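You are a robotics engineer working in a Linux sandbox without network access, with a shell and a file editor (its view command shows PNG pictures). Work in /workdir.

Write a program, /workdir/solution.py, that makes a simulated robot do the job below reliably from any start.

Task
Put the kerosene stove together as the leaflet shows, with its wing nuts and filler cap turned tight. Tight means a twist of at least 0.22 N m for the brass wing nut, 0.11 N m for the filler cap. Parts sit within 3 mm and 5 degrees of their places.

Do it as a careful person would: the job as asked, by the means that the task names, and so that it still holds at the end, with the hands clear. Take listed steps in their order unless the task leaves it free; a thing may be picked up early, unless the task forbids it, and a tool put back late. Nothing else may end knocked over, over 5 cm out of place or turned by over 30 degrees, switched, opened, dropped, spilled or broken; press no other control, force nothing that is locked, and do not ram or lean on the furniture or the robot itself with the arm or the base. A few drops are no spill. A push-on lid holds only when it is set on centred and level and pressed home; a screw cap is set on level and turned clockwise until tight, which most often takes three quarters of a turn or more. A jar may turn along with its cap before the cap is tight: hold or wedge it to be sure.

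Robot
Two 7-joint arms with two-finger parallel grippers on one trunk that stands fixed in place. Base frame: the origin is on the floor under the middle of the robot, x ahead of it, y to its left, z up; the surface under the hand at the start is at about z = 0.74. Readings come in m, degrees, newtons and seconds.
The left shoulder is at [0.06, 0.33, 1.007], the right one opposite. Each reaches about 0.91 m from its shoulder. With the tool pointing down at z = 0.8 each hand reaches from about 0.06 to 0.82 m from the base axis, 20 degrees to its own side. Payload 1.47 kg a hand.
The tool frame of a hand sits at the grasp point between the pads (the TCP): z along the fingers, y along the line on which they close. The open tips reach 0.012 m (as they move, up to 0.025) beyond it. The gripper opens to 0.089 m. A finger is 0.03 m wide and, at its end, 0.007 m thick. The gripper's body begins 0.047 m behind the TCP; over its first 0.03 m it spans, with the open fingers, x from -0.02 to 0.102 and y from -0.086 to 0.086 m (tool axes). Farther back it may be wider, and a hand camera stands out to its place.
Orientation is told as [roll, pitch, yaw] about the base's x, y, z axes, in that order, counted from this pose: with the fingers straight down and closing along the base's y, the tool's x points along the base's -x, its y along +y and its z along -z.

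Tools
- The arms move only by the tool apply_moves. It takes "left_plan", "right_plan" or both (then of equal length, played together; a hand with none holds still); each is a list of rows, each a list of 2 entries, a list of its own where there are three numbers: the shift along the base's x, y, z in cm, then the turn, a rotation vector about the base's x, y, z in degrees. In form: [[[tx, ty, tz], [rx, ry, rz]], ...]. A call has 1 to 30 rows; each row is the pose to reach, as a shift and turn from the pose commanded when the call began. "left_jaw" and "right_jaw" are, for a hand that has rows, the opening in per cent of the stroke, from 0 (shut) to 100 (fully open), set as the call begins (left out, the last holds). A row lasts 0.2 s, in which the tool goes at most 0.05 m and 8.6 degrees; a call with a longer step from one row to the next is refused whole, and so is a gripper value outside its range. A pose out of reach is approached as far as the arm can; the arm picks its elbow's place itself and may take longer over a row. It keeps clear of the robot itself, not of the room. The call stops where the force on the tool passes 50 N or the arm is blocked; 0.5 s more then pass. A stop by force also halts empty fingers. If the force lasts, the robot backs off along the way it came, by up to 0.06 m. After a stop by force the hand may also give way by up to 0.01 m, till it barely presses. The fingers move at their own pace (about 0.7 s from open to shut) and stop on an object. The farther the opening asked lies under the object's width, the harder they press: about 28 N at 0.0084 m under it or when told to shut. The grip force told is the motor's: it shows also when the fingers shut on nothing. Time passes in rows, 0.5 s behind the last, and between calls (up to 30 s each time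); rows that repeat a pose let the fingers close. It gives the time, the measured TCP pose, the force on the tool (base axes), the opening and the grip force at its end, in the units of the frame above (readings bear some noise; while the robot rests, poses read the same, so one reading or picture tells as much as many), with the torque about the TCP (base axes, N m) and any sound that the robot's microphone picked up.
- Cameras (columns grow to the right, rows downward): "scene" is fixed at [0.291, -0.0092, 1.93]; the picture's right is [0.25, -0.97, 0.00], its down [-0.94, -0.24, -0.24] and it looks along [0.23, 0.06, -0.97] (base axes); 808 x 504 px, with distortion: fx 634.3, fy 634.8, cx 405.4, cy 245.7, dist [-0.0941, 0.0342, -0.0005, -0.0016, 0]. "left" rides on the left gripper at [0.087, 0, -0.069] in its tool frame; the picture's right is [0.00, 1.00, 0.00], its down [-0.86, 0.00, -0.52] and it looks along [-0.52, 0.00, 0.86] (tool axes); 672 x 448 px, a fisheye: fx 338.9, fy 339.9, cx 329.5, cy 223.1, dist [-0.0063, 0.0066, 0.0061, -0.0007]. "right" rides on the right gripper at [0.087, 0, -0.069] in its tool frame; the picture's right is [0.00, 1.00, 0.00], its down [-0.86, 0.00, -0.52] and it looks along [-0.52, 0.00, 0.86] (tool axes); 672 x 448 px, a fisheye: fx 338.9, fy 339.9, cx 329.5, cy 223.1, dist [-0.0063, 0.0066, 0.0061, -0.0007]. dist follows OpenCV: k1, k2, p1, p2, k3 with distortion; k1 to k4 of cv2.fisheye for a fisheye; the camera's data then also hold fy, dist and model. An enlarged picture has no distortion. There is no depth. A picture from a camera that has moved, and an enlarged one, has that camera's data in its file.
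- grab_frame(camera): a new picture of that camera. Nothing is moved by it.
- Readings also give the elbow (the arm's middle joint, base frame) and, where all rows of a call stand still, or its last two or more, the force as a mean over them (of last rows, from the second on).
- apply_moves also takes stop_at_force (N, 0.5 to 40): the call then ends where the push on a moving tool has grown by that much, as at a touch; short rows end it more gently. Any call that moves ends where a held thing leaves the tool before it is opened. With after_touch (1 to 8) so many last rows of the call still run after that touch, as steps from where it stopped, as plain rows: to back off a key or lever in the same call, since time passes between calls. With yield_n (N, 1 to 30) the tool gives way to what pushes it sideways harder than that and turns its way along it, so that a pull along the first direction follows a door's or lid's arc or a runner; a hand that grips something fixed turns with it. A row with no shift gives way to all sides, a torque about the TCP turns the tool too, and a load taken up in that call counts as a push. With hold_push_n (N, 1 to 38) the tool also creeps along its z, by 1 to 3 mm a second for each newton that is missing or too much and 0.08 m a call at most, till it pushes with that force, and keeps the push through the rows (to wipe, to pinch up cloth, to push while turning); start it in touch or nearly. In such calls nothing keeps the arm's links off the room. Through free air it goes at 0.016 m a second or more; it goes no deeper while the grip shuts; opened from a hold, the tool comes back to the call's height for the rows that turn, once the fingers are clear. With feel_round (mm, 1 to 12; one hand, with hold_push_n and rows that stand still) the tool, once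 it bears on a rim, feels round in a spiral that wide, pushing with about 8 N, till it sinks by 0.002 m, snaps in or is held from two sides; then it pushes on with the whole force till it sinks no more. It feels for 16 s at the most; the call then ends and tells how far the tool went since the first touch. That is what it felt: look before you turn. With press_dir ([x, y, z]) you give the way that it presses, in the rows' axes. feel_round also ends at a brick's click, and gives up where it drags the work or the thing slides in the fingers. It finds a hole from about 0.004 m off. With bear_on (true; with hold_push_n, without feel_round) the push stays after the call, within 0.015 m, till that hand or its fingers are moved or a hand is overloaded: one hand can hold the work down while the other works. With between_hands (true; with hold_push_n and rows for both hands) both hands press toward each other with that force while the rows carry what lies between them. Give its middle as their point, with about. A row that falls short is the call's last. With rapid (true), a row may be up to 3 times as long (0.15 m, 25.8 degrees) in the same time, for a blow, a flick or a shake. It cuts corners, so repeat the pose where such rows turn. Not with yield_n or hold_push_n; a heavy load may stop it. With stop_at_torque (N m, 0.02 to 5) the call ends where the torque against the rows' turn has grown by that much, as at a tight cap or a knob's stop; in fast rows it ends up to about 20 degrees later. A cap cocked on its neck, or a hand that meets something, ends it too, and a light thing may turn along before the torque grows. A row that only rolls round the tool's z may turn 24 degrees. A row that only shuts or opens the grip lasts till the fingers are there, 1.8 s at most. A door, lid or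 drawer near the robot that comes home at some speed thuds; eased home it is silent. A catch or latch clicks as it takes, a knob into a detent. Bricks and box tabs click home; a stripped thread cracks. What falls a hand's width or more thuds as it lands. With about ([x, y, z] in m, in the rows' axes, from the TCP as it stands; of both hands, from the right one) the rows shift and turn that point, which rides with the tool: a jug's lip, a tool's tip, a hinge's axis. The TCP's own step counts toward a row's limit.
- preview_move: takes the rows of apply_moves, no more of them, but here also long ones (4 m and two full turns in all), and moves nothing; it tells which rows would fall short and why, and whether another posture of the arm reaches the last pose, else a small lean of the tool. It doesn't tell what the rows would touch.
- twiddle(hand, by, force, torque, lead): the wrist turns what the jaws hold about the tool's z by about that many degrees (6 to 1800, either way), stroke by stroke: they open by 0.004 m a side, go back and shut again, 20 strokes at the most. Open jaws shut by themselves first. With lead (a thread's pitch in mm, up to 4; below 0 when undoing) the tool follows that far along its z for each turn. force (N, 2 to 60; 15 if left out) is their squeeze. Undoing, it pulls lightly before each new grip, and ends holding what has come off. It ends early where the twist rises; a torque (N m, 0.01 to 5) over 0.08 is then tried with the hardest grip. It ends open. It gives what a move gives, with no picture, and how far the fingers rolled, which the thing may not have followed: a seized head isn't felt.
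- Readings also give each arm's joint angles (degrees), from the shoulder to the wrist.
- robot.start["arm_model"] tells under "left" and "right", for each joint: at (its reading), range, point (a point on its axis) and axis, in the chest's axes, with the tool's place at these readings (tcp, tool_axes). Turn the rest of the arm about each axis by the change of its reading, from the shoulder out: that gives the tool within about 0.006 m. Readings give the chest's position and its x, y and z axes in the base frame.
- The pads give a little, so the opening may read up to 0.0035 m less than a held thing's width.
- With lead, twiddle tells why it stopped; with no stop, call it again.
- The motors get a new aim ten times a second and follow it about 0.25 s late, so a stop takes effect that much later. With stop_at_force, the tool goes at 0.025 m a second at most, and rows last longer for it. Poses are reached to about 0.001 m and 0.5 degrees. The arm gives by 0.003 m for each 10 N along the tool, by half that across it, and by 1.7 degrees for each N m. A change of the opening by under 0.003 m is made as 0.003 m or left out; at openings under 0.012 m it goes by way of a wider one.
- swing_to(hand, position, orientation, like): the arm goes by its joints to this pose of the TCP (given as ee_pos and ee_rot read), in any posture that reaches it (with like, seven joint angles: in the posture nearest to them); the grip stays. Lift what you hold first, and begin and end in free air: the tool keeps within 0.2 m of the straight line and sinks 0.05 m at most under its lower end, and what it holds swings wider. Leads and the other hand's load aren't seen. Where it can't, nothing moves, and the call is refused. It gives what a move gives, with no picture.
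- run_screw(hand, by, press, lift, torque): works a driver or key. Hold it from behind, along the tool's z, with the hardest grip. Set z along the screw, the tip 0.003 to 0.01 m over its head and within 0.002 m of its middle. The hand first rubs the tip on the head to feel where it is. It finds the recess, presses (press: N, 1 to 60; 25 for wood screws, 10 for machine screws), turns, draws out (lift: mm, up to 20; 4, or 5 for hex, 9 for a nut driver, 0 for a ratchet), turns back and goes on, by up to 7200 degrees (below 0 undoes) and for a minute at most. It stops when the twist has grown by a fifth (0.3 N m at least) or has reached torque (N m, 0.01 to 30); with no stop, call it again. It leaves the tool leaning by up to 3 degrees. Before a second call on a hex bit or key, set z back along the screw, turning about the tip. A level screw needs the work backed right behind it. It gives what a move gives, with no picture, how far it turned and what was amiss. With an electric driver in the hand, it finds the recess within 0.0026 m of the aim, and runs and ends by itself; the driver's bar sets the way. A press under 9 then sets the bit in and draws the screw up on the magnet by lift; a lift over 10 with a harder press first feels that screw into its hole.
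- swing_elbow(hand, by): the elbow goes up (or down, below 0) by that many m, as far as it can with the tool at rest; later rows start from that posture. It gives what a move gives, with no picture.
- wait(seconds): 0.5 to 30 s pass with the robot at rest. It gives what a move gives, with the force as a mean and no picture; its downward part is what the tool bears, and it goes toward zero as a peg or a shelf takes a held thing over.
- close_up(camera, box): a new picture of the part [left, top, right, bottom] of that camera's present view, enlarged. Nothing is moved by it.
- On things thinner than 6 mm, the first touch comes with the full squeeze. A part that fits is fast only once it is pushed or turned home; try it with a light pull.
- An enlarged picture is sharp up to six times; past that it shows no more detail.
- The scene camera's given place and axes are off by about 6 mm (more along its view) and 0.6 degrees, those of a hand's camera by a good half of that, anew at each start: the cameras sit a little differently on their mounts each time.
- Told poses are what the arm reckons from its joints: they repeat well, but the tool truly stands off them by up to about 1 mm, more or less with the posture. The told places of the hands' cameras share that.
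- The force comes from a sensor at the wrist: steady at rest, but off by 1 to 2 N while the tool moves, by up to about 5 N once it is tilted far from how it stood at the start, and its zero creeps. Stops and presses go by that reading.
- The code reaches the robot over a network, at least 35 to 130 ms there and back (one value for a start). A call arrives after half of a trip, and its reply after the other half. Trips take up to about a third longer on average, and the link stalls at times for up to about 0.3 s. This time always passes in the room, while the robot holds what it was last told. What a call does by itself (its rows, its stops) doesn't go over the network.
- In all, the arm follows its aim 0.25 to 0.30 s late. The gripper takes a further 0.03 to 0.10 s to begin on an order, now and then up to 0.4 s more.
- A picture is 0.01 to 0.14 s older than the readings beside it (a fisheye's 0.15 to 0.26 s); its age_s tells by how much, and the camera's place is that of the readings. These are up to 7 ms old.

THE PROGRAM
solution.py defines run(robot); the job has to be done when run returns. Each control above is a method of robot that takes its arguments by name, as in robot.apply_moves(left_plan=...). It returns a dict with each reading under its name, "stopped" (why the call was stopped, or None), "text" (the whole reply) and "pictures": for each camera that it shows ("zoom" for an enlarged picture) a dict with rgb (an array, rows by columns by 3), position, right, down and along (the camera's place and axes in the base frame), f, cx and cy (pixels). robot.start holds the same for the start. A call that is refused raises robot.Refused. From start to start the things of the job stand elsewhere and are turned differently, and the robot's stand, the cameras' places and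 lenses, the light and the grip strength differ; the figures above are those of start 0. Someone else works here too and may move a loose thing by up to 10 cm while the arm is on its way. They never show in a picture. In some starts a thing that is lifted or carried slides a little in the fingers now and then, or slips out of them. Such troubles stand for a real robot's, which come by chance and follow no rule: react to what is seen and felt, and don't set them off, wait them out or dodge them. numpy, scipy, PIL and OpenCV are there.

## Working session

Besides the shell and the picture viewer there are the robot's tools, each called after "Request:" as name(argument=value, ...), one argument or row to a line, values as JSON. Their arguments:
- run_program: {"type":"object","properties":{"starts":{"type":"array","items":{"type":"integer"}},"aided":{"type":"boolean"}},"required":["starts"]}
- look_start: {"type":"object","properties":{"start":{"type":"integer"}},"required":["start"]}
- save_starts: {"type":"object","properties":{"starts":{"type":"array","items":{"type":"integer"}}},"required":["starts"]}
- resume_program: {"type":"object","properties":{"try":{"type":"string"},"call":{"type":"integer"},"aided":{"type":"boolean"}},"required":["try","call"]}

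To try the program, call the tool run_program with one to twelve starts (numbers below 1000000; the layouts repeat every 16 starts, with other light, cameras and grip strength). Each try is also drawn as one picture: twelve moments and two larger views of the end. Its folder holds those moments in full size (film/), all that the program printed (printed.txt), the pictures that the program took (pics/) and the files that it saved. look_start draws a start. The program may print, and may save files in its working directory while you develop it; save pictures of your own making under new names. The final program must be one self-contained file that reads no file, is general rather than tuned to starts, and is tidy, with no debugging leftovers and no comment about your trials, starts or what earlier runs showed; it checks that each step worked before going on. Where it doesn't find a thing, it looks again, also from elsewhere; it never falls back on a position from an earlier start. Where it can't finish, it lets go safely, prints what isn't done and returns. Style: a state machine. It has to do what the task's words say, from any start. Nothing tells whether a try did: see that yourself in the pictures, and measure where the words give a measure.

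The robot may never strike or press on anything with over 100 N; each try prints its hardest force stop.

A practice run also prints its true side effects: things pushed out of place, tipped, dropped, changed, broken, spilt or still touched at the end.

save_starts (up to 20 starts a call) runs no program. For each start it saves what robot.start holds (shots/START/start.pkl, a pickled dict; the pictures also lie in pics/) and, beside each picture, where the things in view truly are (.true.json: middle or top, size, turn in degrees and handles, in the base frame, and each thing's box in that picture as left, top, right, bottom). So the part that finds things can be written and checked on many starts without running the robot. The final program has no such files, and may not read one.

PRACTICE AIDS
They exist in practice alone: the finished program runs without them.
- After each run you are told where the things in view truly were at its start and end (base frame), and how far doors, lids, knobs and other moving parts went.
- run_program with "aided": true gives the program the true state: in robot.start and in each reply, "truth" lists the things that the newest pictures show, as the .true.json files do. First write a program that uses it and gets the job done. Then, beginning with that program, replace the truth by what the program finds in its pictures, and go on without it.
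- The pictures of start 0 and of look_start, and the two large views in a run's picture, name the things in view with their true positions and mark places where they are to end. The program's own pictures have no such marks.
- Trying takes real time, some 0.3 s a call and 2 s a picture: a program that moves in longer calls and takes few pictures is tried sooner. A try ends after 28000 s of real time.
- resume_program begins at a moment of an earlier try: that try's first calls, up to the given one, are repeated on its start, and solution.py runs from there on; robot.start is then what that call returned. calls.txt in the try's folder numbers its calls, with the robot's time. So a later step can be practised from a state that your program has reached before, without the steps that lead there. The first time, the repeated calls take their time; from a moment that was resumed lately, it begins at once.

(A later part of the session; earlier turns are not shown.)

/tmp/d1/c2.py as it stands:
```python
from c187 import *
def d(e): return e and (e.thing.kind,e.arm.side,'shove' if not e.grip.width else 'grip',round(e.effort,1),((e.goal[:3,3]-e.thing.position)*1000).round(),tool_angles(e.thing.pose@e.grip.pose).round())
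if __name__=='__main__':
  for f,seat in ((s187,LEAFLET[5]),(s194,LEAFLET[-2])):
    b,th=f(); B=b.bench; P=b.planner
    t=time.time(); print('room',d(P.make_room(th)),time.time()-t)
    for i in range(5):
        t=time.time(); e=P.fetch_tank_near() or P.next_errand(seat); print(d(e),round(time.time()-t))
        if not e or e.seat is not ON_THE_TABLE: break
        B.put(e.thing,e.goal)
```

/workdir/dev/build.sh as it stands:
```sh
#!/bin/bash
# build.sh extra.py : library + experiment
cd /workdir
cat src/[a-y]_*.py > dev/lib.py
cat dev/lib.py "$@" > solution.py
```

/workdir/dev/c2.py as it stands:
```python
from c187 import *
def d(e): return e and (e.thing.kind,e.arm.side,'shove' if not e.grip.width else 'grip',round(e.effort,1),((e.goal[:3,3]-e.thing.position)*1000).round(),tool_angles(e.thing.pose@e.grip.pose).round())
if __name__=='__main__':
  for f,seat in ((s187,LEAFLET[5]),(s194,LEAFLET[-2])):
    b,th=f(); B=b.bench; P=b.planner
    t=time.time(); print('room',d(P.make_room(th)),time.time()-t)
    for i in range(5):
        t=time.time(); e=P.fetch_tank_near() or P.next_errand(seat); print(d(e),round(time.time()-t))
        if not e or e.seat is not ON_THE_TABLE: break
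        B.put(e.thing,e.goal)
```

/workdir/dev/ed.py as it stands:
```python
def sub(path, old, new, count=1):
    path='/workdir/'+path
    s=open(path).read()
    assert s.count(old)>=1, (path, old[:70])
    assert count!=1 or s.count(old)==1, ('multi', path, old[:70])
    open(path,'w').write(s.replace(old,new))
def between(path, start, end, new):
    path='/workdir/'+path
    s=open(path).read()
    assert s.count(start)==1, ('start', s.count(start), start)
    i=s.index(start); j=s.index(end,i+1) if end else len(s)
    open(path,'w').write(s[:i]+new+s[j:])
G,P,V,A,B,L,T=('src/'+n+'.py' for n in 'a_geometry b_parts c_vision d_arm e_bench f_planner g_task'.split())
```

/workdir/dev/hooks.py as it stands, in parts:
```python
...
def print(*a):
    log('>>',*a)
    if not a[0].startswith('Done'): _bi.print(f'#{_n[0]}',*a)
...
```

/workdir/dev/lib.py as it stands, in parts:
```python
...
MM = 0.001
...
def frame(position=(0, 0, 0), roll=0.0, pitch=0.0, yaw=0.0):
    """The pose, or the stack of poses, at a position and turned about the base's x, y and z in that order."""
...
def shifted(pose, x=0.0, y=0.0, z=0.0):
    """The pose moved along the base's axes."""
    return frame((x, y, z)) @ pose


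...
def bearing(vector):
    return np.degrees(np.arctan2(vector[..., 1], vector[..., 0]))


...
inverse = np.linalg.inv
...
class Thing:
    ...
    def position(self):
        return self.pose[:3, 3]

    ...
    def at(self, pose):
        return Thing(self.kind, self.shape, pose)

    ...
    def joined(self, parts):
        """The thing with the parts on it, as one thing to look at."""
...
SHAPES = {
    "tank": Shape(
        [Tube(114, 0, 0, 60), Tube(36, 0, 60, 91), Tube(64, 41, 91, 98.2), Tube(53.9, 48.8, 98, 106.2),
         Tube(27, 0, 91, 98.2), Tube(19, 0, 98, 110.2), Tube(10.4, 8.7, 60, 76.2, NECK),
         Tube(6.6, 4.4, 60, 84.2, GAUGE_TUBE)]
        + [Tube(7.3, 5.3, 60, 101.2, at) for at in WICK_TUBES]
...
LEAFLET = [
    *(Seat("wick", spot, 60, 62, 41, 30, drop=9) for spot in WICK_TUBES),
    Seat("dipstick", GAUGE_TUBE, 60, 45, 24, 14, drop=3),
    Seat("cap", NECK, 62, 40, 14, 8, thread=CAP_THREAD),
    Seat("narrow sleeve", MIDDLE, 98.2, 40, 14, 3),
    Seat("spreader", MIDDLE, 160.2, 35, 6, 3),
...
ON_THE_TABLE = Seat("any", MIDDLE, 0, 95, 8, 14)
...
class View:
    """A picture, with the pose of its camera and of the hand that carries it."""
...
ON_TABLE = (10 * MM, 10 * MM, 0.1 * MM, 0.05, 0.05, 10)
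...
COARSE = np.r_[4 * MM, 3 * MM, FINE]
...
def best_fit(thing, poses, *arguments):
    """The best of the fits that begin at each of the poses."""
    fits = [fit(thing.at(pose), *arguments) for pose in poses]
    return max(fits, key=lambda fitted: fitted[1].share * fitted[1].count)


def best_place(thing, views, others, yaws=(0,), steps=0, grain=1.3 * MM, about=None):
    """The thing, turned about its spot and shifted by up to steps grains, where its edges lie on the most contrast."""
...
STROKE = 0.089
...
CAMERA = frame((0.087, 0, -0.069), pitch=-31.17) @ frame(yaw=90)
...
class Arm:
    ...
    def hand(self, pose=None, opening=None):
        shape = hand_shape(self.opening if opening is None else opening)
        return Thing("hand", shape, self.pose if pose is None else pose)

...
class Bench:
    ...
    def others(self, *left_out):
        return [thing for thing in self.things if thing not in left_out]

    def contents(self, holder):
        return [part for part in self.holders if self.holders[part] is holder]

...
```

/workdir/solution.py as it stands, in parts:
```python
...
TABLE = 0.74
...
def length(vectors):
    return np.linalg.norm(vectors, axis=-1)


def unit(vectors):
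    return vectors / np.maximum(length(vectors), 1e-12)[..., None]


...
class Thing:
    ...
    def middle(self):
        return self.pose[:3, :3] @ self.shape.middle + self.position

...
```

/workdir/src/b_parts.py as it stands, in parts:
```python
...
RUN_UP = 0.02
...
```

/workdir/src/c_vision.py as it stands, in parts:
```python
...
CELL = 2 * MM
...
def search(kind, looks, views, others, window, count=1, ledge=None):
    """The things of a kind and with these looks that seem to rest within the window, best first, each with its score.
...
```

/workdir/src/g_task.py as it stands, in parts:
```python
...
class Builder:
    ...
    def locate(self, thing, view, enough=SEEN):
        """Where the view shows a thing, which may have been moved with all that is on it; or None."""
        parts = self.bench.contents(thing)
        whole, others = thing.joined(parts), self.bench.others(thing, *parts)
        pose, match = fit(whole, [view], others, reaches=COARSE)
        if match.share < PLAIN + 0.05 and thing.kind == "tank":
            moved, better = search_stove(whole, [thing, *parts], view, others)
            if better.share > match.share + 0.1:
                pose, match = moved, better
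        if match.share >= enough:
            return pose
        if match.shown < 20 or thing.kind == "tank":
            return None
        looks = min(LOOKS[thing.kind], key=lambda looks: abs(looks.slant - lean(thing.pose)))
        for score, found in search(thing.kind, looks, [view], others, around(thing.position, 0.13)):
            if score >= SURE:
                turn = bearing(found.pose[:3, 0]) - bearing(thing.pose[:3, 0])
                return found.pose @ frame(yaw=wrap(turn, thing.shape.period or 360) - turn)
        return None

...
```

```bash
cd /workdir; dev/build.sh; grep -v "search best" runs/082*/log.txt | sed -n 1,90p | cut -c1-190; ls runs/082*
```

```text
REPLAY DIVERGED [573.8,188.7,1022.6 | 180.0,15.0,120.0] [346.6,446.2,1160.1 | 179.9,0.0,22.1]
#46 t1455 lswing_to  P589.6,330.7,1159.9 R-0.2,0.0,179.9 F-0.4,-1.1,-0.2 T0.15,-0.06,0.00 w88.9/0  | q 1,15,-2,66,0,99,-0
#47 t1457 l8 jaw=100 P639.8,99.3,1169.5 R0.1,14.8,159.9 F-0.5,-0.9,-0.4 T0.11,-0.08,0.03 w88.9/0  | q 17,23,7,58,-4,84,3
  fit look_for_tank tank M(0.57,914) d0.5,0.9,-0.0 r-0.0,0.0,-0.5 s-0.0
  search_stove look_for_tank tank M(0.22,321) d-25.0,16.9,0.5 r-0.0,-0.0,49.1 s-0.1
== seek nut real 1840
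#49 t1470 l29 jaw=100 P441.8,-36.3,940.1 R24.8,15.0,-0.1 F-0.4,-1.0,-0.3 T0.13,-0.03,-0.05 w88.9/0  | q 27,43,34,64,-24,107,-125
#51 t1476 l27 jaw=100 P487.9,119.2,1013.3 R6.2,3.6,-163.4 F-0.4,-1.2,-0.3 T0.15,-0.06,0.02 w88.9/0  | q 4,-6,21,117,5,62,39
#52 t1479 l9 jaw=100 P491.2,168.1,1013.8 R0.2,0.0,-100.0 F-0.5,-1.0,-0.3 T0.13,-0.07,0.00 w88.9/0  | q -1,-4,21,113,1,70,100
#54 t1483 l17 jaw=100 P562.0,-27.3,1012.6 R0.1,-0.2,139.9 F-0.3,-0.9,-0.1 T0.12,-0.04,-0.01 w88.9/0  | q 12,34,37,68,-20,84,6
#56 t1487 l12 jaw=100 P396.2,68.4,890.4 R-0.2,45.1,180.0 F-0.5,-1.2,-0.2 T0.10,-0.05,0.11 w88.9/0  | q -24,-39,77,160,-1,3,60
#58 t1490 l8 jaw=100 P505.1,-25.4,964.9 R-25.0,14.8,-179.8 F-0.3,-0.7,-0.6 T0.09,-0.05,0.02 w88.9/0  | q -89,-41,120,84,6,77,39
  find_lie confirm nut M(0.48,141) d0.7,-0.1,-0.0 r0.0,-0.0,1.1 s0.3
  fit_at_rest confirm nut M(0.88,125) d-1.5,0.0,-0.0 r-0.0,0.0,0.2 s-0.0
  fit_at_rest confirm nut M(0.88,133) d0.1,0.0,-0.0 r-0.0,0.0,0.7 s-0.8
== shove nut real 1873
#60 t1496 l8  P411.9,48.9,1159.8 R-24.8,14.9,-179.8 F-0.3,-1.1,-0.5 T0.14,-0.04,0.02 w88.9/0  | q -56,-14,98,85,-14,99,43
#61 t1498 lswing_to  P347.3,445.8,1160.2 R0.1,0.0,-157.9 F-0.6,-1.0,-0.4 T0.13,-0.08,0.00 w88.9/0  | q -23,-29,0,112,0,97,-0
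#62 t1500 lswing_to  P590.5,329.7,1160.4 R0.2,-0.1,-179.9 F-0.3,-0.5,0.0 T0.07,-0.04,0.00 w88.9/0  | q -0,16,0,65,0,100,0
#63 t1506 l23 jaw=0 P565.6,-40.0,893.8 R0.0,-25.1,70.2 F-0.3,-1.3,-0.3 T0.17,-0.04,0.02 w0.0/22  | q 34,45,17,66,-34,85,-54
#64 t1510 l19 force=4 P565.7,-40.2,798.8 R0.0,-25.1,70.2 F-0.3,-0.9,-0.3 T0.11,-0.03,0.01 w0.0/22  | q 34,51,16,71,-36,75,-50
#65 t1517 l30 force=35 P570.3,-27.9,798.7 R-0.1,-25.1,70.1 F-0.2,-0.8,-0.5 T0.11,-0.02,0.01 w0.0/22  | q 33,50,15,73,-36,73,-50
#66 t1518 l3 force=35 P565.8,-41.2,799.6 R-0.1,-25.1,70.2 F-0.3,-1.0,-0.6 T0.14,-0.04,0.01 w0.0/23  | q 34,51,16,70,-36,75,-50
#67 t1519 l1  P565.7,-40.8,799.1 R-0.1,-25.1,70.2 F-0.3,-1.0,-0.2 T0.12,-0.04,0.01 w0.0/23  | q 34,51,16,71,-36,75,-50
#68 t1521 l6  P565.0,-40.3,894.7 R-0.1,-25.0,70.1 F-0.4,-1.2,-0.6 T0.17,-0.05,0.00 w0.0/22  | q 35,45,16,66,-34,84,-55
#69 t1524 l14 jaw=100 P544.7,137.6,1150.5 R-25.2,15.0,79.8 F-0.4,-0.9,-0.2 T0.11,-0.06,0.07 w88.9/0  | q 11,-12,6,110,14,56,-85
  fit look_for_tank tank M(0.20,273) d-0.3,-1.4,-0.0 r-0.0,0.0,1.6 s-0.1
  search_stove look_for_tank tank M(0.20,279) d19.4,-13.0,0.5 r-0.0,-0.0,-15.4 s-0.1
#71 t1532 l18 jaw=100 P644.1,277.5,1221.1 R25.1,14.8,-159.9 F-0.3,-1.1,-0.4 T0.12,-0.06,0.06 w88.9/0  | q 1,8,-4,74,21,77,13
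  fit look_for_tank tank M(0.22,309) d0.4,-0.9,-0.0 r0.0,-0.0,-0.2 s-0.1
  search_stove look_for_tank tank M(0.20,271) d-27.9,-49.7,0.5 r0.0,-0.0,8.4 s-0.1
#73 t1539 l8 jaw=100 P656.3,142.0,1168.7 R0.0,14.9,159.9 F-0.2,-0.8,-0.1 T0.11,-0.03,0.03 w88.9/0  | q 15,23,3,58,-1,84,-2
  fit look_for_tank tank M(0.22,352) d-0.6,-0.6,-0.0 r0.0,-0.0,0.0 s-0.0
  search_stove look_for_tank tank M(0.21,317) d-30.4,-5.6,0.5 r0.0,-0.0,51.3 s0.0
#75 t1546 l9 jaw=100 P510.5,227.5,1210.0 R24.7,45.1,-160.1 F-0.1,-1.0,-0.3 T0.08,-0.03,0.10 w88.9/0  | q 5,-35,6,132,9,33,16
  fit look_for_tank tank M(0.24,326) d1.3,-0.1,-0.0 r-0.0,0.0,-1.9 s-0.0
  search_stove look_for_tank tank M(0.22,301) d4.4,-41.8,0.5 r0.0,-0.0,17.7 s0.0
== plan nut real 1962
  errand nut left seat 3.7 -0,-20,91 -> -0,-20,-53 cpu 1
== fetch nut real 1963
#77 t1559 l26 jaw=29.2 P471.3,70.2,864.6 R-0.1,-19.9,91.3 F-0.4,-1.0,0.0 T0.11,-0.04,-0.01 w26.1/0  | q 35,19,5,109,-18,66,-40
  fit review tank M(0.27,55) d-3.0,-8.7,0.0 r0.0,-0.0,-2.8 s0.0
  search_stove review tank M(0.32,27) d-79.9,-115.7,0.5 r-0.0,-0.0,11.2 s0.0
  fit review rack M(0.81,181) d-0.0,-4.5,-0.0 r0.0,0.0,0.1 s-0.1
  fit review nut M(0.97,178) d0.1,0.2,-0.0 r0.0,0.0,0.2 s-1.5
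  find_near fetch nut M(0.95,175) d-0.4,0.7,-0.0 r0.0,-0.0,0.4 s-0.3
== pick nut real 1983
#80 t1565 l1 force=4 P471.3,70.1,865.8 R-0.1,-19.9,91.8 F-0.4,-1.0,-0.2 T0.12,-0.06,-0.02 w26.1/0  | q 35,19,4,108,-18,67,-40
#81 t1570 l20 force=4 P471.7,71.1,770.1 R-0.1,-19.9,91.8 F-0.3,-0.9,-0.2 T0.11,-0.03,-0.01 w26.1/0  | q 37,29,1,111,-20,54,-36
#82 t1571 l1 jaw=0 P471.7,71.1,770.1 R-0.1,-19.9,91.8 F-0.3,-1.0,-0.2 T0.13,-0.05,-0.01 w14.4/27  | q 37,29,1,111,-20,54,-36
#83 t1573 l7  P471.5,70.9,865.7 R-0.1,-19.9,91.8 F-0.2,-1.1,-0.4 T0.15,-0.03,0.00 w14.4/28  | q 36,19,3,108,-17,66,-40
== aim nut real 1992
#84 t1580 l30  P543.5,177.3,1040.6 R0.1,-19.8,-69.9 F-0.2,-0.9,-0.9 T0.11,-0.07,0.04 w14.4/27  | q 27,-3,-15,112,18,61,114
#85 t1581 l4  P547.8,186.6,1004.9 R0.0,-19.9,-53.3 F-0.1,-1.2,-0.6 T0.13,-0.03,0.03 w14.4/28  | q 26,-5,-14,121,16,50,130
  fit look_at_stove tank M(0.16,176) d0.4,-1.4,0.0 r0.0,-0.0,-0.2 s0.1
  search_stove look_at_stove tank M(0.23,186) d80.6,-98.4,0.5 r0.0,-0.0,-31.8 s0.0
>> Setback: the tank isn't where it was.
== recover nut real 2007
#87 t1587 l5  P547.8,186.6,1065.7 R0.0,-19.9,-53.4 F0.0,-1.1,-0.8 T0.11,-0.03,0.02 w14.4/28  | q 25,-6,-13,113,14,59,133
== aim nut real 2013
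#88 t1588 l3  P547.9,186.4,1005.2 R0.0,-19.9,-53.3 F-0.1,-1.1,-0.5 T0.12,-0.03,0.03 w14.4/28  | q 25,-4,-13,121,16,50,130
  fit look_at_stove tank M(0.16,183) d0.4,-1.7,-0.0 r0.0,0.0,-0.3 s-0.1
  search_stove look_at_stove tank M(0.21,174) d85.9,-100.2,0.5 r-0.0,-0.0,-34.9 s-0.1
>> Setback: the tank isn't where it was.
== recover nut real 2021
#90 t1595 l5  P547.9,186.5,1065.9 R0.0,-19.9,-53.4 F-0.2,-0.9,-0.4 T0.11,-0.04,0.03 w14.4/28  | q 24,-6,-12,113,14,59,133
== aim nut real 2029
#91 t1601 l25  P422.4,30.2,1065.1 R-0.1,-20.0,108.1 F-0.6,-1.3,-0.6 T0.16,-0.05,-0.05 w14.4/28  | q 42,14,4,82,-10,102,-27
#92 t1604 l14  P372.2,-4.4,864.5 R-0.3,-19.9,45.3 F-0.4,-1.1,-0.2 T0.13,-0.05,0.03 w14.4/28  | q 44,8,12,126,-27,53,-62
  fit review tank M(0.24,9) d3.7,-1.2,0.0 r-0.0,-0.0,-5.3 s-0.0
  search_stove review tank M(0.41,46) d-15.1,-50.7,0.5 r0.0,-0.0,24.7 s0.0
  fit review rack M(0.58,151) d-3.5,-1.9,-0.0 r-0.0,0.0,-0.2 s-0.2
  find_held look_at_load nut M(0.95,158) d-0.2,-0.3,0.1 r0.2,-0.3,0.2 s-0.8
== insert nut real 2048
#95 t1612 l17 force=4 P372.8,-3.8,784.0 R-0.1,-19.5,45.3 F-0.5,-0.9,-0.4 T0.12,-0.07,0.02 w14.4/28  | q 47,18,6,127,-33,42,-56
#96 t1614 l7 force=4 P372.8,-4.0,771.9 R-0.1,-19.5,45.2 F-0.5,-1.2,-0.2 T0.15,-0.07,0.02 w14.4/27  | q 47,20,6,127,-34,41,-54
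#97 t1615 l2 force=4 P372.6,-3.9,769.9 R-0.1,-19.5,45.3 F-0.3,-0.7,-0.1 T0.10,-0.02,0.03 w14.4/28 the force on the tool chan | q 47,20,6,127,-34,41,-54
== release nut real 2057
#98 t1616 l1 jaw=25.3 P372.6,-3.9,769.8 R-0.1,-19.5,45.2 F-0.2,-0.9,-0.2 T0.11,-0.04,0.03 w21.8/0  | q 47,20,6,127,-34,41,-54
#99 t1618 l5  P372.6,-4.1,830.1 R-0.1,-19.5,45.3 F-0.3,-1.3,-0.4 T0.16,-0.05,0.03 w21.8/0  | q 46,12,8,127,-29,48,-60
== plan nut real 2059
  errand nut left seat 2.0 0,0,-135 -> 0,-0,157 cpu 1
== fetch nut real 2060
#100 t1624 l24 jaw=29.2 P371.7,-6.2,861.9 R0.3,0.0,-135.1 F-0.6,-1.1,-0.7 T0.14,-0.10,0.00 w26.1/0  | q 50,6,-2,129,0,45,92
  fit review nut M(0.89,165) d-0.4,0.5,-0.0 r-0.0,-0.0,0.1 s-1.4
  find_near fetch nut M(0.93,172) d-0.4,-0.1,-0.0 r0.0,0.0,-0.1 s-0.2
== pick nut real 2066
#103 t1625 l1 force=4 P371.7,-6.2,861.9 R0.3,0.0,-135.2 F-0.5,-0.9,-0.5 T0.12,-0.08,0.00 w26.1/0  | q 50,6,-2,129,0,45,92
#104 t1630 l20 force=4 P371.0,-6.1,767.1 R0.3,0.0,-135.2 F-0.3,-1.1,-0.6 T0.14,-0.05,0.00 w26.1/0  | q 52,18,-4,132,3,30,90
#105 t1631 l1 jaw=0 P371.0,-6.1,767.2 R0.3,0.0,-135.2 F-0.3,-1.2,-0.2 T0.15,-0.05,0.00 w14.4/28  | q 52,18,-4,132,3,30,90
calls.txt
film
film.png
log.txt
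o0048_look_for_tank_tank.jpg
o0059_confirm_nut.jpg
o0070_look_for_tank_tank.jpg
o0072_look_for_tank_tank.jpg
o0074_look_for_tank_tank.jpg
o0076_look_for_tank_tank.jpg
o0078_review_tank.jpg
o0079_fetch_nut.jpg
o0086_look_at_stove_tank.jpg
o0089_look_at_stove_tank.jpg
o0093_review_tank.jpg
o0094_look_at_load_nut.jpg
o0102_fetch_nut.jpg
o0108_look_at_stove_tank.jpg
o0111_look_at_stove_tank.jpg
o0115_look_at_load_nut.jpg
o0123_fetch_nut.jpg
o0129_look_at_stove_tank.jpg
p0076.pkl
p0099.pkl
p0120.pkl
pics
printed.txt
solution.py
```

View /workdir/runs/082_start194/o0074_look_for_tank_tank.jpg

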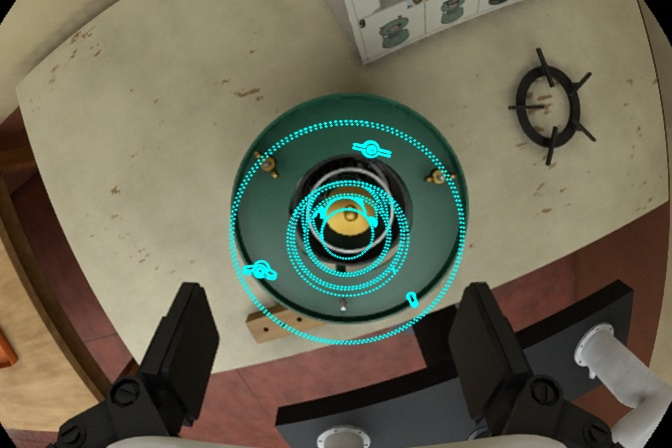

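```bash
cd /workdir && grep -n "def make_room" -A 62 src/f_planner.py; grep -n "SHOVES\|RUN_UP" src/*.py; grep -n "def search_stove" -A 32 src/c_vision.py; grep -n "def best_place" -A 30 src/c_vision.py
```

```text
225:    def make_room(self, part):
226-        """An errand toward pushing the tank away from a part that lies close beside it, or None."""
227-        bench, tank, outline = self.bench, self.bench.tank, footprint(part)
228-        if part.skin[:, 2].min() > TABLE + 0.04:
229-            return None
230-        outlines = {thing: footprint(thing) for thing in bench.others(tank, part, *bench.holders)}
231-        base, options = footprint(tank), []
232-        for shift in np.array([polar(far, heading) for far in (0.03, 0.045, 0.06) for heading in range(0, 360, 10)]):
233-            x, y = tank.position[:2] + shift
234-            gain = min(gap(hull(base + shift), outline), ELBOW_ROOM) - gap(base, outline)
235-            too_far_back = shift[0] > 0 and x + tank.shape.radius + 0.06 > np.interp(y, bench.across, bench.back)
236-            if gain > 7 * MM and outside(bench.outline, (x, y)) < -0.035 and not too_far_back:
237-                swept = hull(np.vstack([base, base + shift]))
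238-                blockers = [thing for thing, other in outlines.items()
239-                            if gap(swept, other) < min(0.01, gap(base, other) - MM)]
240-                cost = 0.3 * length(shift) - gain + 0.04 * len(blockers) + 0.2 * (self.overreach(shift) > 8 * MM)
241-                options.append((cost, shift, swept, blockers))
242-        for _, shift, swept, blockers in sorted(options, key=lambda option: option[0]):
243-            errand = self.shove(shift)
244-            if errand and blockers:
245-                errand = self.clear_away(blockers, swept)
246-            if errand:
247-                return errand
248-        return None
249-
250-    def shove(self, shift):
251-        """The errand that pushes the tank by the shift, with shut fingers at its wall; or None."""
252-        bench, tank, options = self.bench, self.bench.tank, []
253-        for arm, grip in itertools.product(self.arms, SHOVES):
254-            grip = grip.turned(bearing(shift) - bearing(tank.pose[:3, 0]))
255-            start = tank.pose @ grip.pose
256-            nearly, end = (shifted(start, *far * unit(shift))[None] for far in (RUN_UP / 2, RUN_UP + length(shift)))
257-            if bench.clearance(arm, nearly, 0, [tank, *bench.contents(tank)])[0] > RUN_UP / 2 - MM:
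258-                effort = (self.effort(arm, start[None], 0, grip.lift, bench.things) + self.doubt(tank, arm, grip.pose)
259-                          + self.effort(arm, end, 0, grip.lift, bench.others(tank, *bench.contents(tank))))[0]
260-                options.append(Errand(tank, arm, grip, shifted(tank.pose, *shift), ON_THE_TABLE, effort))
261-        return next((option for option in sorted(options, key=lambda option: option.effort)
262-                     if option.effort < np.inf and self.has_paths(option, bench.things)), None)
263-
264-    def clear_under_plate(self, seat):
265-        """An errand that moves a nut or the pan ring from where the seated plate would bar the way to it, or None."""
266-        plate = Thing("plate", SHAPES["plate"], self.bench.tank.pose @ seat.pose())
267-        for part in self.bench.loose("nut") + self.bench.loose("pan ring"):
268-            now = self.errand(part)
269-            then = self.errand(part, obstacles=[plate, *self.bench.others(part, *self.bench.all("plate"))])
270-            if now and (not then or then.effort > now.effort + 1):
271-                errand = self.relay(part)
272-                if errand:
273-                    return errand
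274-        return None
275-
276-    def in_the_way(self, thing, goal):
277-        """What the thing would meet when drawn to the goal; it may come to lie on the rack."""
278-        skins = carry(drawn(thing.pose, goal)[::-3], thing.shape.skin)
279-        margins = {other: -4 * MM if other.kind == "rack" else other.distance(thing.skin, 7 * MM).min() - MM
280-                   for other in self.bench.others(thing, *self.bench.holders)}
281-        return [other for other, margin in margins.items() if other.distance(skins, 0.01).min() < margin]
282-
283-    def prop(self, plate, seat):
284-        """An errand toward having the plate's edge up on the rack, so that a finger gets under it; or None.
285-
286-        Lying flat, the plate is held by the very fingertips alone, which is only tried once this way has failed.
287-        """
src/b_parts.py:241:RUN_UP = 0.02
src/b_parts.py:242:SHOVES = [Grip(tool_pose((-SHAPES["tank"].radius - RUN_UP, 0, 0.044), 0, -slant)
src/f_planner.py:253:        for arm, grip in itertools.product(self.arms, SHOVES):
src/f_planner.py:256:            nearly, end = (shifted(start, *far * unit(shift))[None] for far in (RUN_UP / 2, RUN_UP + length(shift)))
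src/f_planner.py:257:            if bench.clearance(arm, nearly, 0, [tank, *bench.contents(tank)])[0] > RUN_UP / 2 - MM:
src/g_task.py:362:        push = straight(start, shifted(start, *RUN_UP * unit(shift) + shift), 5 * MM)
491:def search_stove(stove, parts, view, others):
492-    """The pose of a stove that was moved, found by the highest of its parts that are round about its middle."""
493-    landmark = max((part for part in parts if part.shape.radius > 0.04), key=lambda part: part.top[2])
494-    looks = LOOKS[landmark.kind][0]
495-    looks = replace(looks, level=looks.level + (landmark.position[2] - TABLE) / MM)
496-    window = np.array(around(stove.position, 0.27))
497-    scores = votes(looks, [view], [], window)[0]
498-    spot = window[0] + CELL * np.array(np.unravel_index(np.argmax(scores), scores.shape))
499-    poses = frame((*spot, TABLE), yaw=bearing(stove.pose[:3, 0]) + np.arange(-55, 56, 5))
500-    return best_fit(stove, poses, [view], others, ON_TABLE, frame((*spot, TABLE)), COARSE)
501-
502-
503-def wicks_in(rack, views, others):
504-    """The wicks that stand in the rack, whose holes lie toward one of its ends."""
505-    def stocked(yaw):
506-        wicks = [Thing("wick", SHAPES["wick"], rack.pose @ frame(yaw=yaw) @ frame(np.array(hole) * MM))
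507-                 for hole in RACK_HOLES]
508-        spread = (MM, MM, 0.1 * MM, 0.1, 0.1, 0.1)
509-        fits = [fit(wick, clearest(views, wick.middle + (0, 0, 0.02), others), others, spread) for wick in wicks]
510-        return [(wick, match.share) for wick, (_, match) in zip(wicks, fits) if match.share >= SEEN]
511-    return [wick for wick, _ in max(stocked(0), stocked(180), key=lambda stock: sum(share for _, share in stock))]
178:def best_place(thing, views, others, yaws=(0,), steps=0, grain=1.3 * MM, about=None):
179-    """The thing, turned about its spot and shifted by up to steps grains, where its edges lie on the most contrast."""
180-    about = thing.spot if about is None else about
181-    shifts = frame(grain * np.array(list(itertools.product(*[range(-steps, steps + 1)] * 2, [0]))))
182-    best = -np.inf, thing
183-    for pose in about @ frame(yaw=np.array(yaws)) @ inverse(about) @ thing.pose:
184-        poses, scores = shifts @ pose, np.zeros(len(shifts))
185-        for view in views:
186-            edges = view.visible_edges(thing.at(pose), others)
187-            if len(edges):
188-                scores += view.contrast(poses, edges[::1 + len(edges) * len(poses) * len(yaws) // 500000], grain)
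189-        placed = thing.at(poses[np.argmax(scores)])
190-        if scores.max() > max(best[0], 0) and (thing.standing or not overlaps(placed, others)):
191-            best = scores.max(), placed
192-    return best[1]
193-
194-
195-def fit_mount(thing, views, mount):
196-    """The way a hand's camera sits on its mount, from views of one thing from several sides."""
197-    about = frame(thing.position)
198-    rest = inverse(about) @ thing.pose
199-
200-    def place(x):
201-        pose, seat = about @ twist(x[:6]) @ rest, mount @ twist(x[6:12])
202-        return [inverse(view.told @ seat @ twist(play)) @ pose for view, play in zip(views, x[12:].reshape(-1, 6))]
203-
204-    spread = [10 * MM, 10 * MM, 0.3 * MM, 0.03, 0.03, 5] + [3 * MM, 3 * MM, 6 * MM] + [0.5] * 3
205-    spread += ([0.2 * MM] * 3 + [0.03] * 3) * len(views)
206-    guides = [inverse(view.pose) @ fit(best_place(thing, [view], [], steps=15), [view], [],
207-                                       (5 * MM, 5 * MM, 8 * MM, 1, 1, 1.5), reaches=COARSE)[0] for view in views]
208-    x, match = solve(thing, views, [], place, spread, np.r_[MM, FINE], guides)
```

```bash
cd /workdir && ls runs/082*/pics | head -40; grep -ln "pics/" dev/*.py | tail -8; sed -n 1,75p src/c_vision.py; grep -n "def best_fit" -A 12 src/c_vision.py; grep -n "^ON_TABLE\|^COARSE\|^SEEN\|^FINE" src/*.py; cat runs/082*/pics/$(ls runs/082*/pics | grep json | head -1)
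```

```text
702_left.json
702_left.png
704_left.json
704_left.png
707_left.json
707_left.png
709_left.json
709_left.png
711_zoom.json
711_zoom.png
713_zoom.json
713_zoom.png
724_left.json
724_left.png
727_left.json
727_left.png
729_left.json
729_left.png
731_left.json
731_left.png
733_left.json
733_left.png
734_zoom.json
734_zoom.png
741_left.json
741_left.png
744_left.json
744_left.png
748_left.json
748_left.png
749_zoom.json
749_zoom.png
757_left.json
757_left.png
758_zoom.json
758_zoom.png
764_left.json
764_left.png
767_left.json
767_left.png
dev/lay.py
dev/u190.py


# ------------------------------------------------------------------------------------------------ vision

class View:
    """A picture, with the pose of its camera and of the hand that carries it."""

    def __init__(self, picture, hand, mount, white):
        axes = np.array([picture["right"], picture["down"], picture["along"]]).T
        self.told = frame(picture["position"])
        self.told[:3, :3] = Rotation.from_matrix(axes).as_matrix()
        self.pose = self.told @ mount
        self.hand, self.white = hand, white
        self.focal = np.array([picture["f"], picture.get("fy", picture["f"])])
        self.centre = np.array([picture["cx"], picture["cy"]])
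        self.fisheye = np.array(picture["dist"]) if picture.get("model") == "fisheye" else None
        self.rgb = picture["rgb"]
        self.size = np.array(self.rgb.shape[1::-1])
        self.tones = cv2.GaussianBlur(np.sqrt(self.rgb.astype(np.float32) / 255), (0, 0), 0.8)

    @property
    def eye(self):
        return self.pose[:3, 3]

    def open_field(self):
        """1 where the picture shows the room, 0 where the hand or the lens's rim is in the way."""
        field = (cv2.blur(self.rgb.max(2), (5, 5)) > 3) * self.beside([self.hand])
        return cv2.erode(field, np.ones((9, 9), np.uint8), borderValue=0)

    def beside(self, things):
        """0 where the picture shows one of the things, 1 elsewhere."""
        field = np.ones(self.rgb.shape[:2], np.float32)
        for thing in things:
            for solid in thing.shape.solids:
                pixels = self.project(carry(thing.pose, solid.skin(0.02)))
                cv2.fillConvexPoly(field, cv2.convexHull(np.clip(pixels, -3000, 3000).astype(np.int32)), 0)
        return field

    def pixels(self, seen):
        """Where points given in the camera's frame lie in the picture."""
        if self.fisheye is None:
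            return seen[..., :2] / np.maximum(seen[..., 2:], 1e-6) * self.focal + self.centre
        aside = np.maximum(length(seen[..., :2]), 1e-12)
        angle = np.arctan2(aside, seen[..., 2])
        angle = angle * np.polyval([*self.fisheye[::-1], 1], np.minimum(angle, 1.3) ** 2)
        return seen[..., :2] * (angle / aside)[..., None] * self.focal + self.centre

    def project(self, points):
        return self.pixels((points - self.eye) @ self.pose[:3, :3])

    def apart(self, one, other):
        """How far a thing in one pose lies from itself in another, across the line of sight."""
        return length(np.cross(unit(one.skin - self.eye), other.skin - one.skin)).max()

    def inside(self, pixels, border=2):
        return ((pixels > border) & (pixels < self.size - 1 - border)).all(-1)

    @staticmethod
    def sample(image, pixels):
        return cv2.remap(image, pixels.astype(np.float32), None, cv2.INTER_LINEAR)

    def visible_edges(self, thing, others):
        """The thing's edge points and tangents, in its own frame, that nothing hides from this camera."""
        eye = carry(inverse(thing.pose), self.eye[None])[0]
        edges = np.vstack([thing.shape.edges] + [flank.outline(eye) for flank in thing.shape.flanks])
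        points = carry(thing.pose, edges[:, :3])
        return edges[self.inside(self.project(points)) & ~hidden(points, self.eye, (thing, self.hand, *others))]

    def contrast(self, poses, edges, grain):
        """For each of the poses, how much more the picture changes across the edges than along them."""
        pixels = self.project(carry(poses, edges[:, :3]))
        along = unit(self.project(carry(poses, edges[:, :3] + 0.1 * MM * edges[:, 3:])) - pixels)
        reach = max(1.2, 0.6 * grain * self.focal[0] / length(poses[0, :3, 3] - self.eye))
        across, lengthwise = (length(self.sample(self.tones, pixels + way) - self.sample(self.tones, pixels - way))
172:def best_fit(thing, poses, *arguments):
173-    """The best of the fits that begin at each of the poses."""
174-    fits = [fit(thing.at(pose), *arguments) for pose in poses]
175-    return max(fits, key=lambda fitted: fitted[1].share * fitted[1].count)
176-
177-
178-def best_place(thing, views, others, yaws=(0,), steps=0, grain=1.3 * MM, about=None):
179-    """The thing, turned about its spot and shifted by up to steps grains, where its edges lie on the most contrast."""
180-    about = thing.spot if about is None else about
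181-    shifts = frame(grain * np.array(list(itertools.product(*[range(-steps, steps + 1)] * 2, [0]))))
182-    best = -np.inf, thing
183-    for pose in about @ frame(yaw=np.array(yaws)) @ inverse(about) @ thing.pose:
184-        poses, scores = shifts @ pose, np.zeros(len(shifts))
src/c_vision.py:145:SEEN, PLAIN, CLEAR = 0.4, 0.55, 0.7
src/c_vision.py:146:ON_TABLE = (10 * MM, 10 * MM, 0.1 * MM, 0.05, 0.05, 10)
src/c_vision.py:147:FINE = np.array([2, 1.2, 0.7, 0.5]) * MM
src/c_vision.py:148:COARSE = np.r_[4 * MM, 3 * MM, FINE]
{"position": [0.7019, 0.0773, 1.2588], "right": [-0.3438, -0.9391, 0.0017], "down": [-0.9012, 0.3304, 0.2804], "along": [-0.2639, 0.0949, -0.9599], "f": 338.9, "cx": 329.5, "cy": 223.1, "fy": 339.9, "dist": [-0.0063, 0.0066, 0.0061, -0.0007], "model": "fisheye", "age_s": 0.22}
```

```bash
cd /workdir && f=$(ls -t $(grep -l "pics/" dev/*.py) | head -1); echo $f; cat $f | head -40; grep -n '"tank"' -A 12 src/b_parts.py | sed -n 1,30p; sed -n 238,246p src/b_parts.py
```

```text
dev/u190.py
from c2 import *
import lib,glob,re
class U(pickle.Unpickler):
    def persistent_load(s,p): return getattr(lib,p[1]) if p[0]=='c' else SHAPES[p[1]] if p[0]=='s' else (LEAFLET+[ON_THE_TABLE])[p[1]] if p[0]=='l' else None
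def load(r): return U(open(f'/workdir/runs/{r}.pkl','rb')).load()[0]
def view(f,arm):
    p=json.load(open(f[:-4]+'.json')); p['rgb']=cv2.imread(f)[...,::-1].copy()
    v=View(p,None,arm.mount,arm.white); v.hand=arm.hand(v.told@inverse(CAMERA),STROKE); return v
def spot_of(vs,z):
    A=np.zeros((3,3)); c=np.zeros(3)
    for v in vs:
        d=v.pose[:3,:3]@unit(np.r_[(v.size/2-v.centre)/v.focal,1]); M=np.eye(3)-np.outer(d,d); A+=M; c+=M@v.eye
    return np.linalg.solve(A,c)
z79=sorted(glob.glob('/workdir/runs/079_start190/pics/*zoom.png'),key=lambda f:int(re.findall(r'/(\d+)_',f)[-1]))
cases=[('076_start190',['/workdir/runs/071_start190/pics/%d_zoom.png'%n for n in ns]) for ns in ((1147,1149),(961,963),(996,998),(1090,1092))]+[('076_start190',z79[0:2]),('076_start190',z79[10:12]),('077_start194',['/workdir/runs/071_start194/pics/%d_zoom.png'%n for n in (682,684)])]
for r,fs in cases:
    b=load(r+'/surveyed'); p=spot_of([view(f,b.arms[0]) for f in fs],0); arm=min(b.arms,key=lambda a:length(a.shoulder-p)); vs=[view(f,arm) for f in fs]
    th=T('nut',p[0],p[1],0); th.pose,m=find_lie(th,vs,[])
    alt=[(l.slant,round(x.share,2),x.count) for l in LIES['nut'] for x in [find_near(th.at(th.spot@resting('nut',l.slant)),vs,[])[1]] if l.slant in(0,180)]
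    print(p,round(lean(th.pose)),[round(fit_at_rest(th,[v],[])[1].share,2) for v in vs],alt,flush=True)
25:    "tank": Shape(
26-        [Tube(114, 0, 0, 60), Tube(36, 0, 60, 91), Tube(64, 41, 91, 98.2), Tube(53.9, 48.8, 98, 106.2),
27-         Tube(27, 0, 91, 98.2), Tube(19, 0, 98, 110.2), Tube(10.4, 8.7, 60, 76.2, NECK),
28-         Tube(6.6, 4.4, 60, 84.2, GAUGE_TUBE)]
29-        + [Tube(7.3, 5.3, 60, 101.2, at) for at in WICK_TUBES]
30-        + [tube for at in POSTS for tube in (Tube(7, 0, 60, 190, at), Tube(3, 0, 190, 211, at))],
31-        [circle(19, 110.2), circle(22.05, 98.2), circle(27, 98.2), circle(41, 98.2), circle(48.8, 106.2),
32-         circle(53.9, 106.2), circle(64, 98.2)]
33-        + [circle(radius, 101.2, at) for at in WICK_TUBES for radius in (5.3, 7.3)]
34-        + [circle(radius, 76.2, NECK) for radius in (8.7, 10.4)]
35-        + [circle(radius, 84.2, GAUGE_TUBE) for radius in (4.4, 6.6)]
36-        + [edge for at in POSTS for edge in (circle(7, 190, at), circle(2.2, 211, at))],
37-        [flank for at in POSTS for flank in (Flank((7, 7), (110, 186), at), Flank((3, 3), (193, 209), at))],
--
206:    "tank": [Lie(0)],
207-    "rack": [Lie(0)],
208-    "wick": [Lie(0, pinches((0, 0, 56), 10, 8, 22, (0, 10, -10, 20, -20)), HALF_TURN),
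209-             lying("wick", 90, (52, 30, 4), 3.4, 8, drop=26)],
210-    "dipstick": [lying("dipstick", 83.5, 42.25, 6.7, 15, low_end=3.2)],
211-    "cap": [Lie(0, pinches((0, 0, 11), 7, 30.4, 44, (0,))
212-                + pinches((0, 0, 11), 9, 30.4, 44, (20, -20, 40, -40), cost=3), HALF_TURN),
213-            lying("cap", 90, 8.5, 9, 30.4, righted=20),
214-            lying("cap", 180, 8.5, 7, 30.4, righted=100, turns=ANY_TURN)],
215-    "narrow sleeve": [Lie(0, pinches((0, 0, 58), 12, 52, 70), HALF_TURN),
216-                      toppled("narrow sleeve", pinches((0, 0, 52), 18, 52, 70, STEEP))],
217-    "spreader": [Lie(0, pinches((0, 0, 22), 9, 15, 34), HALF_TURN),
218-                 lying("spreader", 137, 7.5, 10, 56, righted=50)],
--
242:SHOVES = [Grip(tool_pose((-SHAPES["tank"].radius - RUN_UP, 0, 0.044), 0, -slant)
243-               @ frame((15 * MM, 0, -fingertip(0)), yaw=yaw), 0, 0, draws=True)
             for grip in pinches((0, 0, 0), 4, 5, 18, (0,), rim, abs(aside) / 8 + abs(roll) / 2, draws=True)]
HANDLES = {NECK: (70, 6, 21, (0, 15, -15)), GAUGE_TUBE: (76, 10, 13, (0, 15, -15)),
           **{spot: (130, 20, 14, (50, -45)) for spot in POSTS}}
RUN_UP = 0.02
SHOVES = [Grip(tool_pose((-SHAPES["tank"].radius - RUN_UP, 0, 0.044), 0, -slant)
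               @ frame((15 * MM, 0, -fingertip(0)), yaw=yaw), 0, 0, draws=True)
          for slant in (15, 25, 35, 45) for yaw in (0, 180)]
```

```bash
cd /workdir/dev && cat > s194.py <<'E'
from c2 import *
import lib,glob,re,time
class U(pickle.Unpickler):
    def persistent_load(s,p): return getattr(lib,p[1]) if p[0]=='c' else SHAPES[p[1]] if p[0]=='s' else (LEAFLET+[ON_THE_TABLE])[p[1]] if p[0]=='l' else None
def load(r): return U(open(f'/workdir/runs/{r}.pkl','rb')).load()[0]
def view(f,arm,op=STROKE):
    p=json.load(open(f[:-4]+'.json')); p['rgb']=cv2.imread(f)[...,::-1].copy()
    v=View(p,None,arm.mount,arm.white); v.hand=arm.hand(v.told@inverse(CAMERA),op); return v
b=load('082_start194/p0076'); B=b.bench; t=B.tank; arm=b.arms[0]
print(t.position,bearing(t.pose[:3,0]))
parts=B.contents(t); others=B.others(t,*parts)
for n,op in ((727,STROKE),(729,STROKE),(731,STROKE),(741,.014)):
  v=view(f'/workdir/runs/082_start194/pics/{n}_left.png',arm,op)
  for off in ((0,0,0),(-.03,-.04,8)):
    whole=t.joined(parts); whole=whole.at(shifted(whole.pose,*off[:2])@frame(yaw=off[2]))
    for steps,grain in ((15,3*MM),):
        c=time.process_time()
        p=best_place(whole,[v],others,(0,),steps,grain)
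        pose,m=best_fit(whole,p.pose@frame(yaw=np.arange(-15,16,5)),[v],others,ON_TABLE,p.spot,COARSE)
        print(n,off,steps,p.position.round(3),pose[:2,3].round(4),round(bearing(pose[:3,0]),1),round(m.share,2),m.count,round(time.process_time()-c,1),flush=True)
E
timeout 280 python s194.py; grep -n "^def fit(" -A 20 ../src/c_vision.py; grep -n '"plate": \[Looks' -A2 ../src/*.py
```

```text
[0.635 0.15  0.739] -173.4860104794024
727 (0, 0, 0) 15 [0.629 0.132 0.739] [0.629 0.133] -174.2 0.54 747 1.9
727 (-0.03, -0.04, 8) 15 [0.629 0.131 0.739] [0.629 0.133] -173.2 0.55 759 1.6
729 (0, 0, 0) 15 [0.629 0.132 0.739] [0.629 0.133] -174.0 0.62 978 1.4
729 (-0.03, -0.04, 8) 15 [0.629 0.131 0.739] [0.629 0.133] -174.1 0.62 994 1.4
731 (0, 0, 0) 15 [0.629 0.132 0.739] [0.628 0.133] -173.7 0.57 788 1.3
731 (-0.03, -0.04, 8) 15 [0.629 0.131 0.739] [0.628 0.133] -174.2 0.58 794 1.3
741 (0, 0, 0) 15 [0.626 0.132 0.739] [0.626 0.133] -175.1 0.6 617 1.3
741 (-0.03, -0.04, 8) 15 [0.626 0.134 0.739] [0.626 0.133] -175.1 0.59 612 1.3
151:def fit(thing, views, others=(), spread=ON_TABLE, about=None, reaches=FINE):
152-    """The thing's pose as the views show it, free by spread along and about the axes of the frame about.
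153-
154-    The model's size is a little free too, so that a small error in it isn't taken for a change of distance.
155-    """
156-    about = frame(thing.position) if about is None else about
157-    rest = inverse(about) @ thing.pose
158-    cameras = [inverse(view.pose) @ about for view in views]
159-    middle = frame(thing.shape.middle)
160-
161-    def place(x):
162-        pose = twist(x[:6]) @ rest @ middle @ np.diag([1 + x[6]] * 3 + [1]) @ inverse(middle)
163-        return [camera @ pose for camera in cameras]
164-
165-    x, match = solve(thing, views, others, place, [*spread, 0.3 * MM / thing.shape.reach], reaches)
166-    pose = about @ twist(x[:6]) @ rest
167-    if not thing.shape.period and abs(pose[2, 2]) > 0.9:
168-        pose = pose @ frame(yaw=-bearing((inverse(thing.pose) @ pose)[:3, 0]))
169-    return pose, match
170-
171-
../src/c_vision.py:248:    "plate": [Looks(7, (62, 120), "green", (66, 116))],
../src/c_vision.py-249-    "pan ring": [Looks(10, (54, 72), "black", (56, 70))],
../src/c_vision.py-250-    "chimney": [Looks(84, (57, 60)), Looks(75, (60,), "black", (0, 54), longer=-18, slant=90)],
```

```bash
cd /workdir/dev && python - <<'E'
from ed import *
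sub('src/c_vision.py','''"""The pose of a stove that was moved, found by the highest of its parts that are round about its middle."""''','''"""The pose of a stove that was moved, found near by from its edges or anywhere by its highest wide part."""''')
sub('src/c_vision.py','''    spot = window[0] + CELL * np.array(np.unravel_index(np.argmax(scores), scores.shape))
    poses = frame((*spot, TABLE), yaw=bearing(stove.pose[:3, 0]) + np.arange(-55, 56, 5))
    return best_fit(stove, poses, [view], others, ON_TABLE, frame((*spot, TABLE)), COARSE)
''','''    spots = (window[0] + CELL * np.array(np.unravel_index(np.argmax(scores), scores.shape)),
             best_place(stove, [view], others, steps=15, grain=3 * MM).position[:2])
    poses = [frame((*spot, TABLE), yaw=bearing(stove.pose[:3, 0]) + np.arange(-55, 56, 5)) for spot in spots]
    return best_fit(stove, np.vstack(poses), [view], others, ON_TABLE, None, COARSE)
''')
sub('src/g_task.py','if better.share > match.share + 0.1:','if better.share > match.share + 0.1 and better.count > 100:')
sub('src/b_parts.py','RUN_UP = 0.02\n','RUN_UP, TANK_TAPER = 0.02, 0.012\n')
sub('src/g_task.py','shifted(start, *RUN_UP * unit(shift) + shift), 5 * MM)','shifted(start, *(RUN_UP + TANK_TAPER) * unit(shift) + shift), 5 * MM)')
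E
cd /workdir; grep -h "search_stove" runs/06[0-9]*/log.txt runs/07[01]*/log.txt | python -c "
import sys,re
L=[(float(m[1]),int(m[2]),l.strip()) for l in sys.stdin for m in [re.search(r'M\(([\d.]+),(\d+)\)',l)]]
print(len(L)); 
for s,c,l in L:
    if s>=0.55 and c<150: print(l)
" | head; sed -n 250,262p src/f_planner.py >/dev/null; dev/build.sh; awk 'length>120' solution.py; cd dev; cat > s194b.py <<'E'
exec(open('s194.py').read().split("for n,op")[0])
for n,op in ((724,STROKE),(727,STROKE),(729,STROKE),(731,STROKE),(741,.014),(744,.014)):
    v=view(f'/workdir/runs/082_start194/pics/{n}_left.png',arm,op); c=time.process_time()
    p=b.locate(t,v); print(n,None if p is None else (p[:2,3].round(4),round(bearing(p[:3,0]),1)),round(time.process_time()-c,1),flush=True)
E
timeout 200 python s194b.py
```

```text
21
[0.635 0.15  0.739] -173.4860104794024
724 (array([0.628, 0.133]), np.float64(-173.6)) 8.1
727 (array([0.629, 0.133]), np.float64(-174.2)) 8.6
729 (array([0.629, 0.133]), np.float64(-174.0)) 8.1
731 (array([0.628, 0.133]), np.float64(-173.7)) 8.0
741 (array([0.626, 0.133]), np.float64(-175.1)) 7.6
744 (array([0.627, 0.132]), np.float64(-175.0)) 7.6
```

```bash
cd /workdir/dev && python - <<'E'
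from ed import *
sub('src/f_planner.py','''            nearly, end = (shifted(start, *far * unit(shift))[None] for far in (RUN_UP / 2, RUN_UP + length(shift)))
''','''            nearly, end = (shifted(start, *far * unit(shift))[None]
                           for far in (RUN_UP / 2, RUN_UP + TANK_TAPER + length(shift)))
''')
E
cd /workdir; dev/build.sh; awk 'length>120' solution.py; python -m pyflakes solution.py 2>&1 | head; python -c "import solution; print('ok')"; grep -n "open(\|imwrite\|pickle" solution.py; cp solution.py bak/solution_083.py; rm -rf bak/src_083; cp -r src bak/src_083
```

```text
python3.13: No module named pyflakes
ok
```

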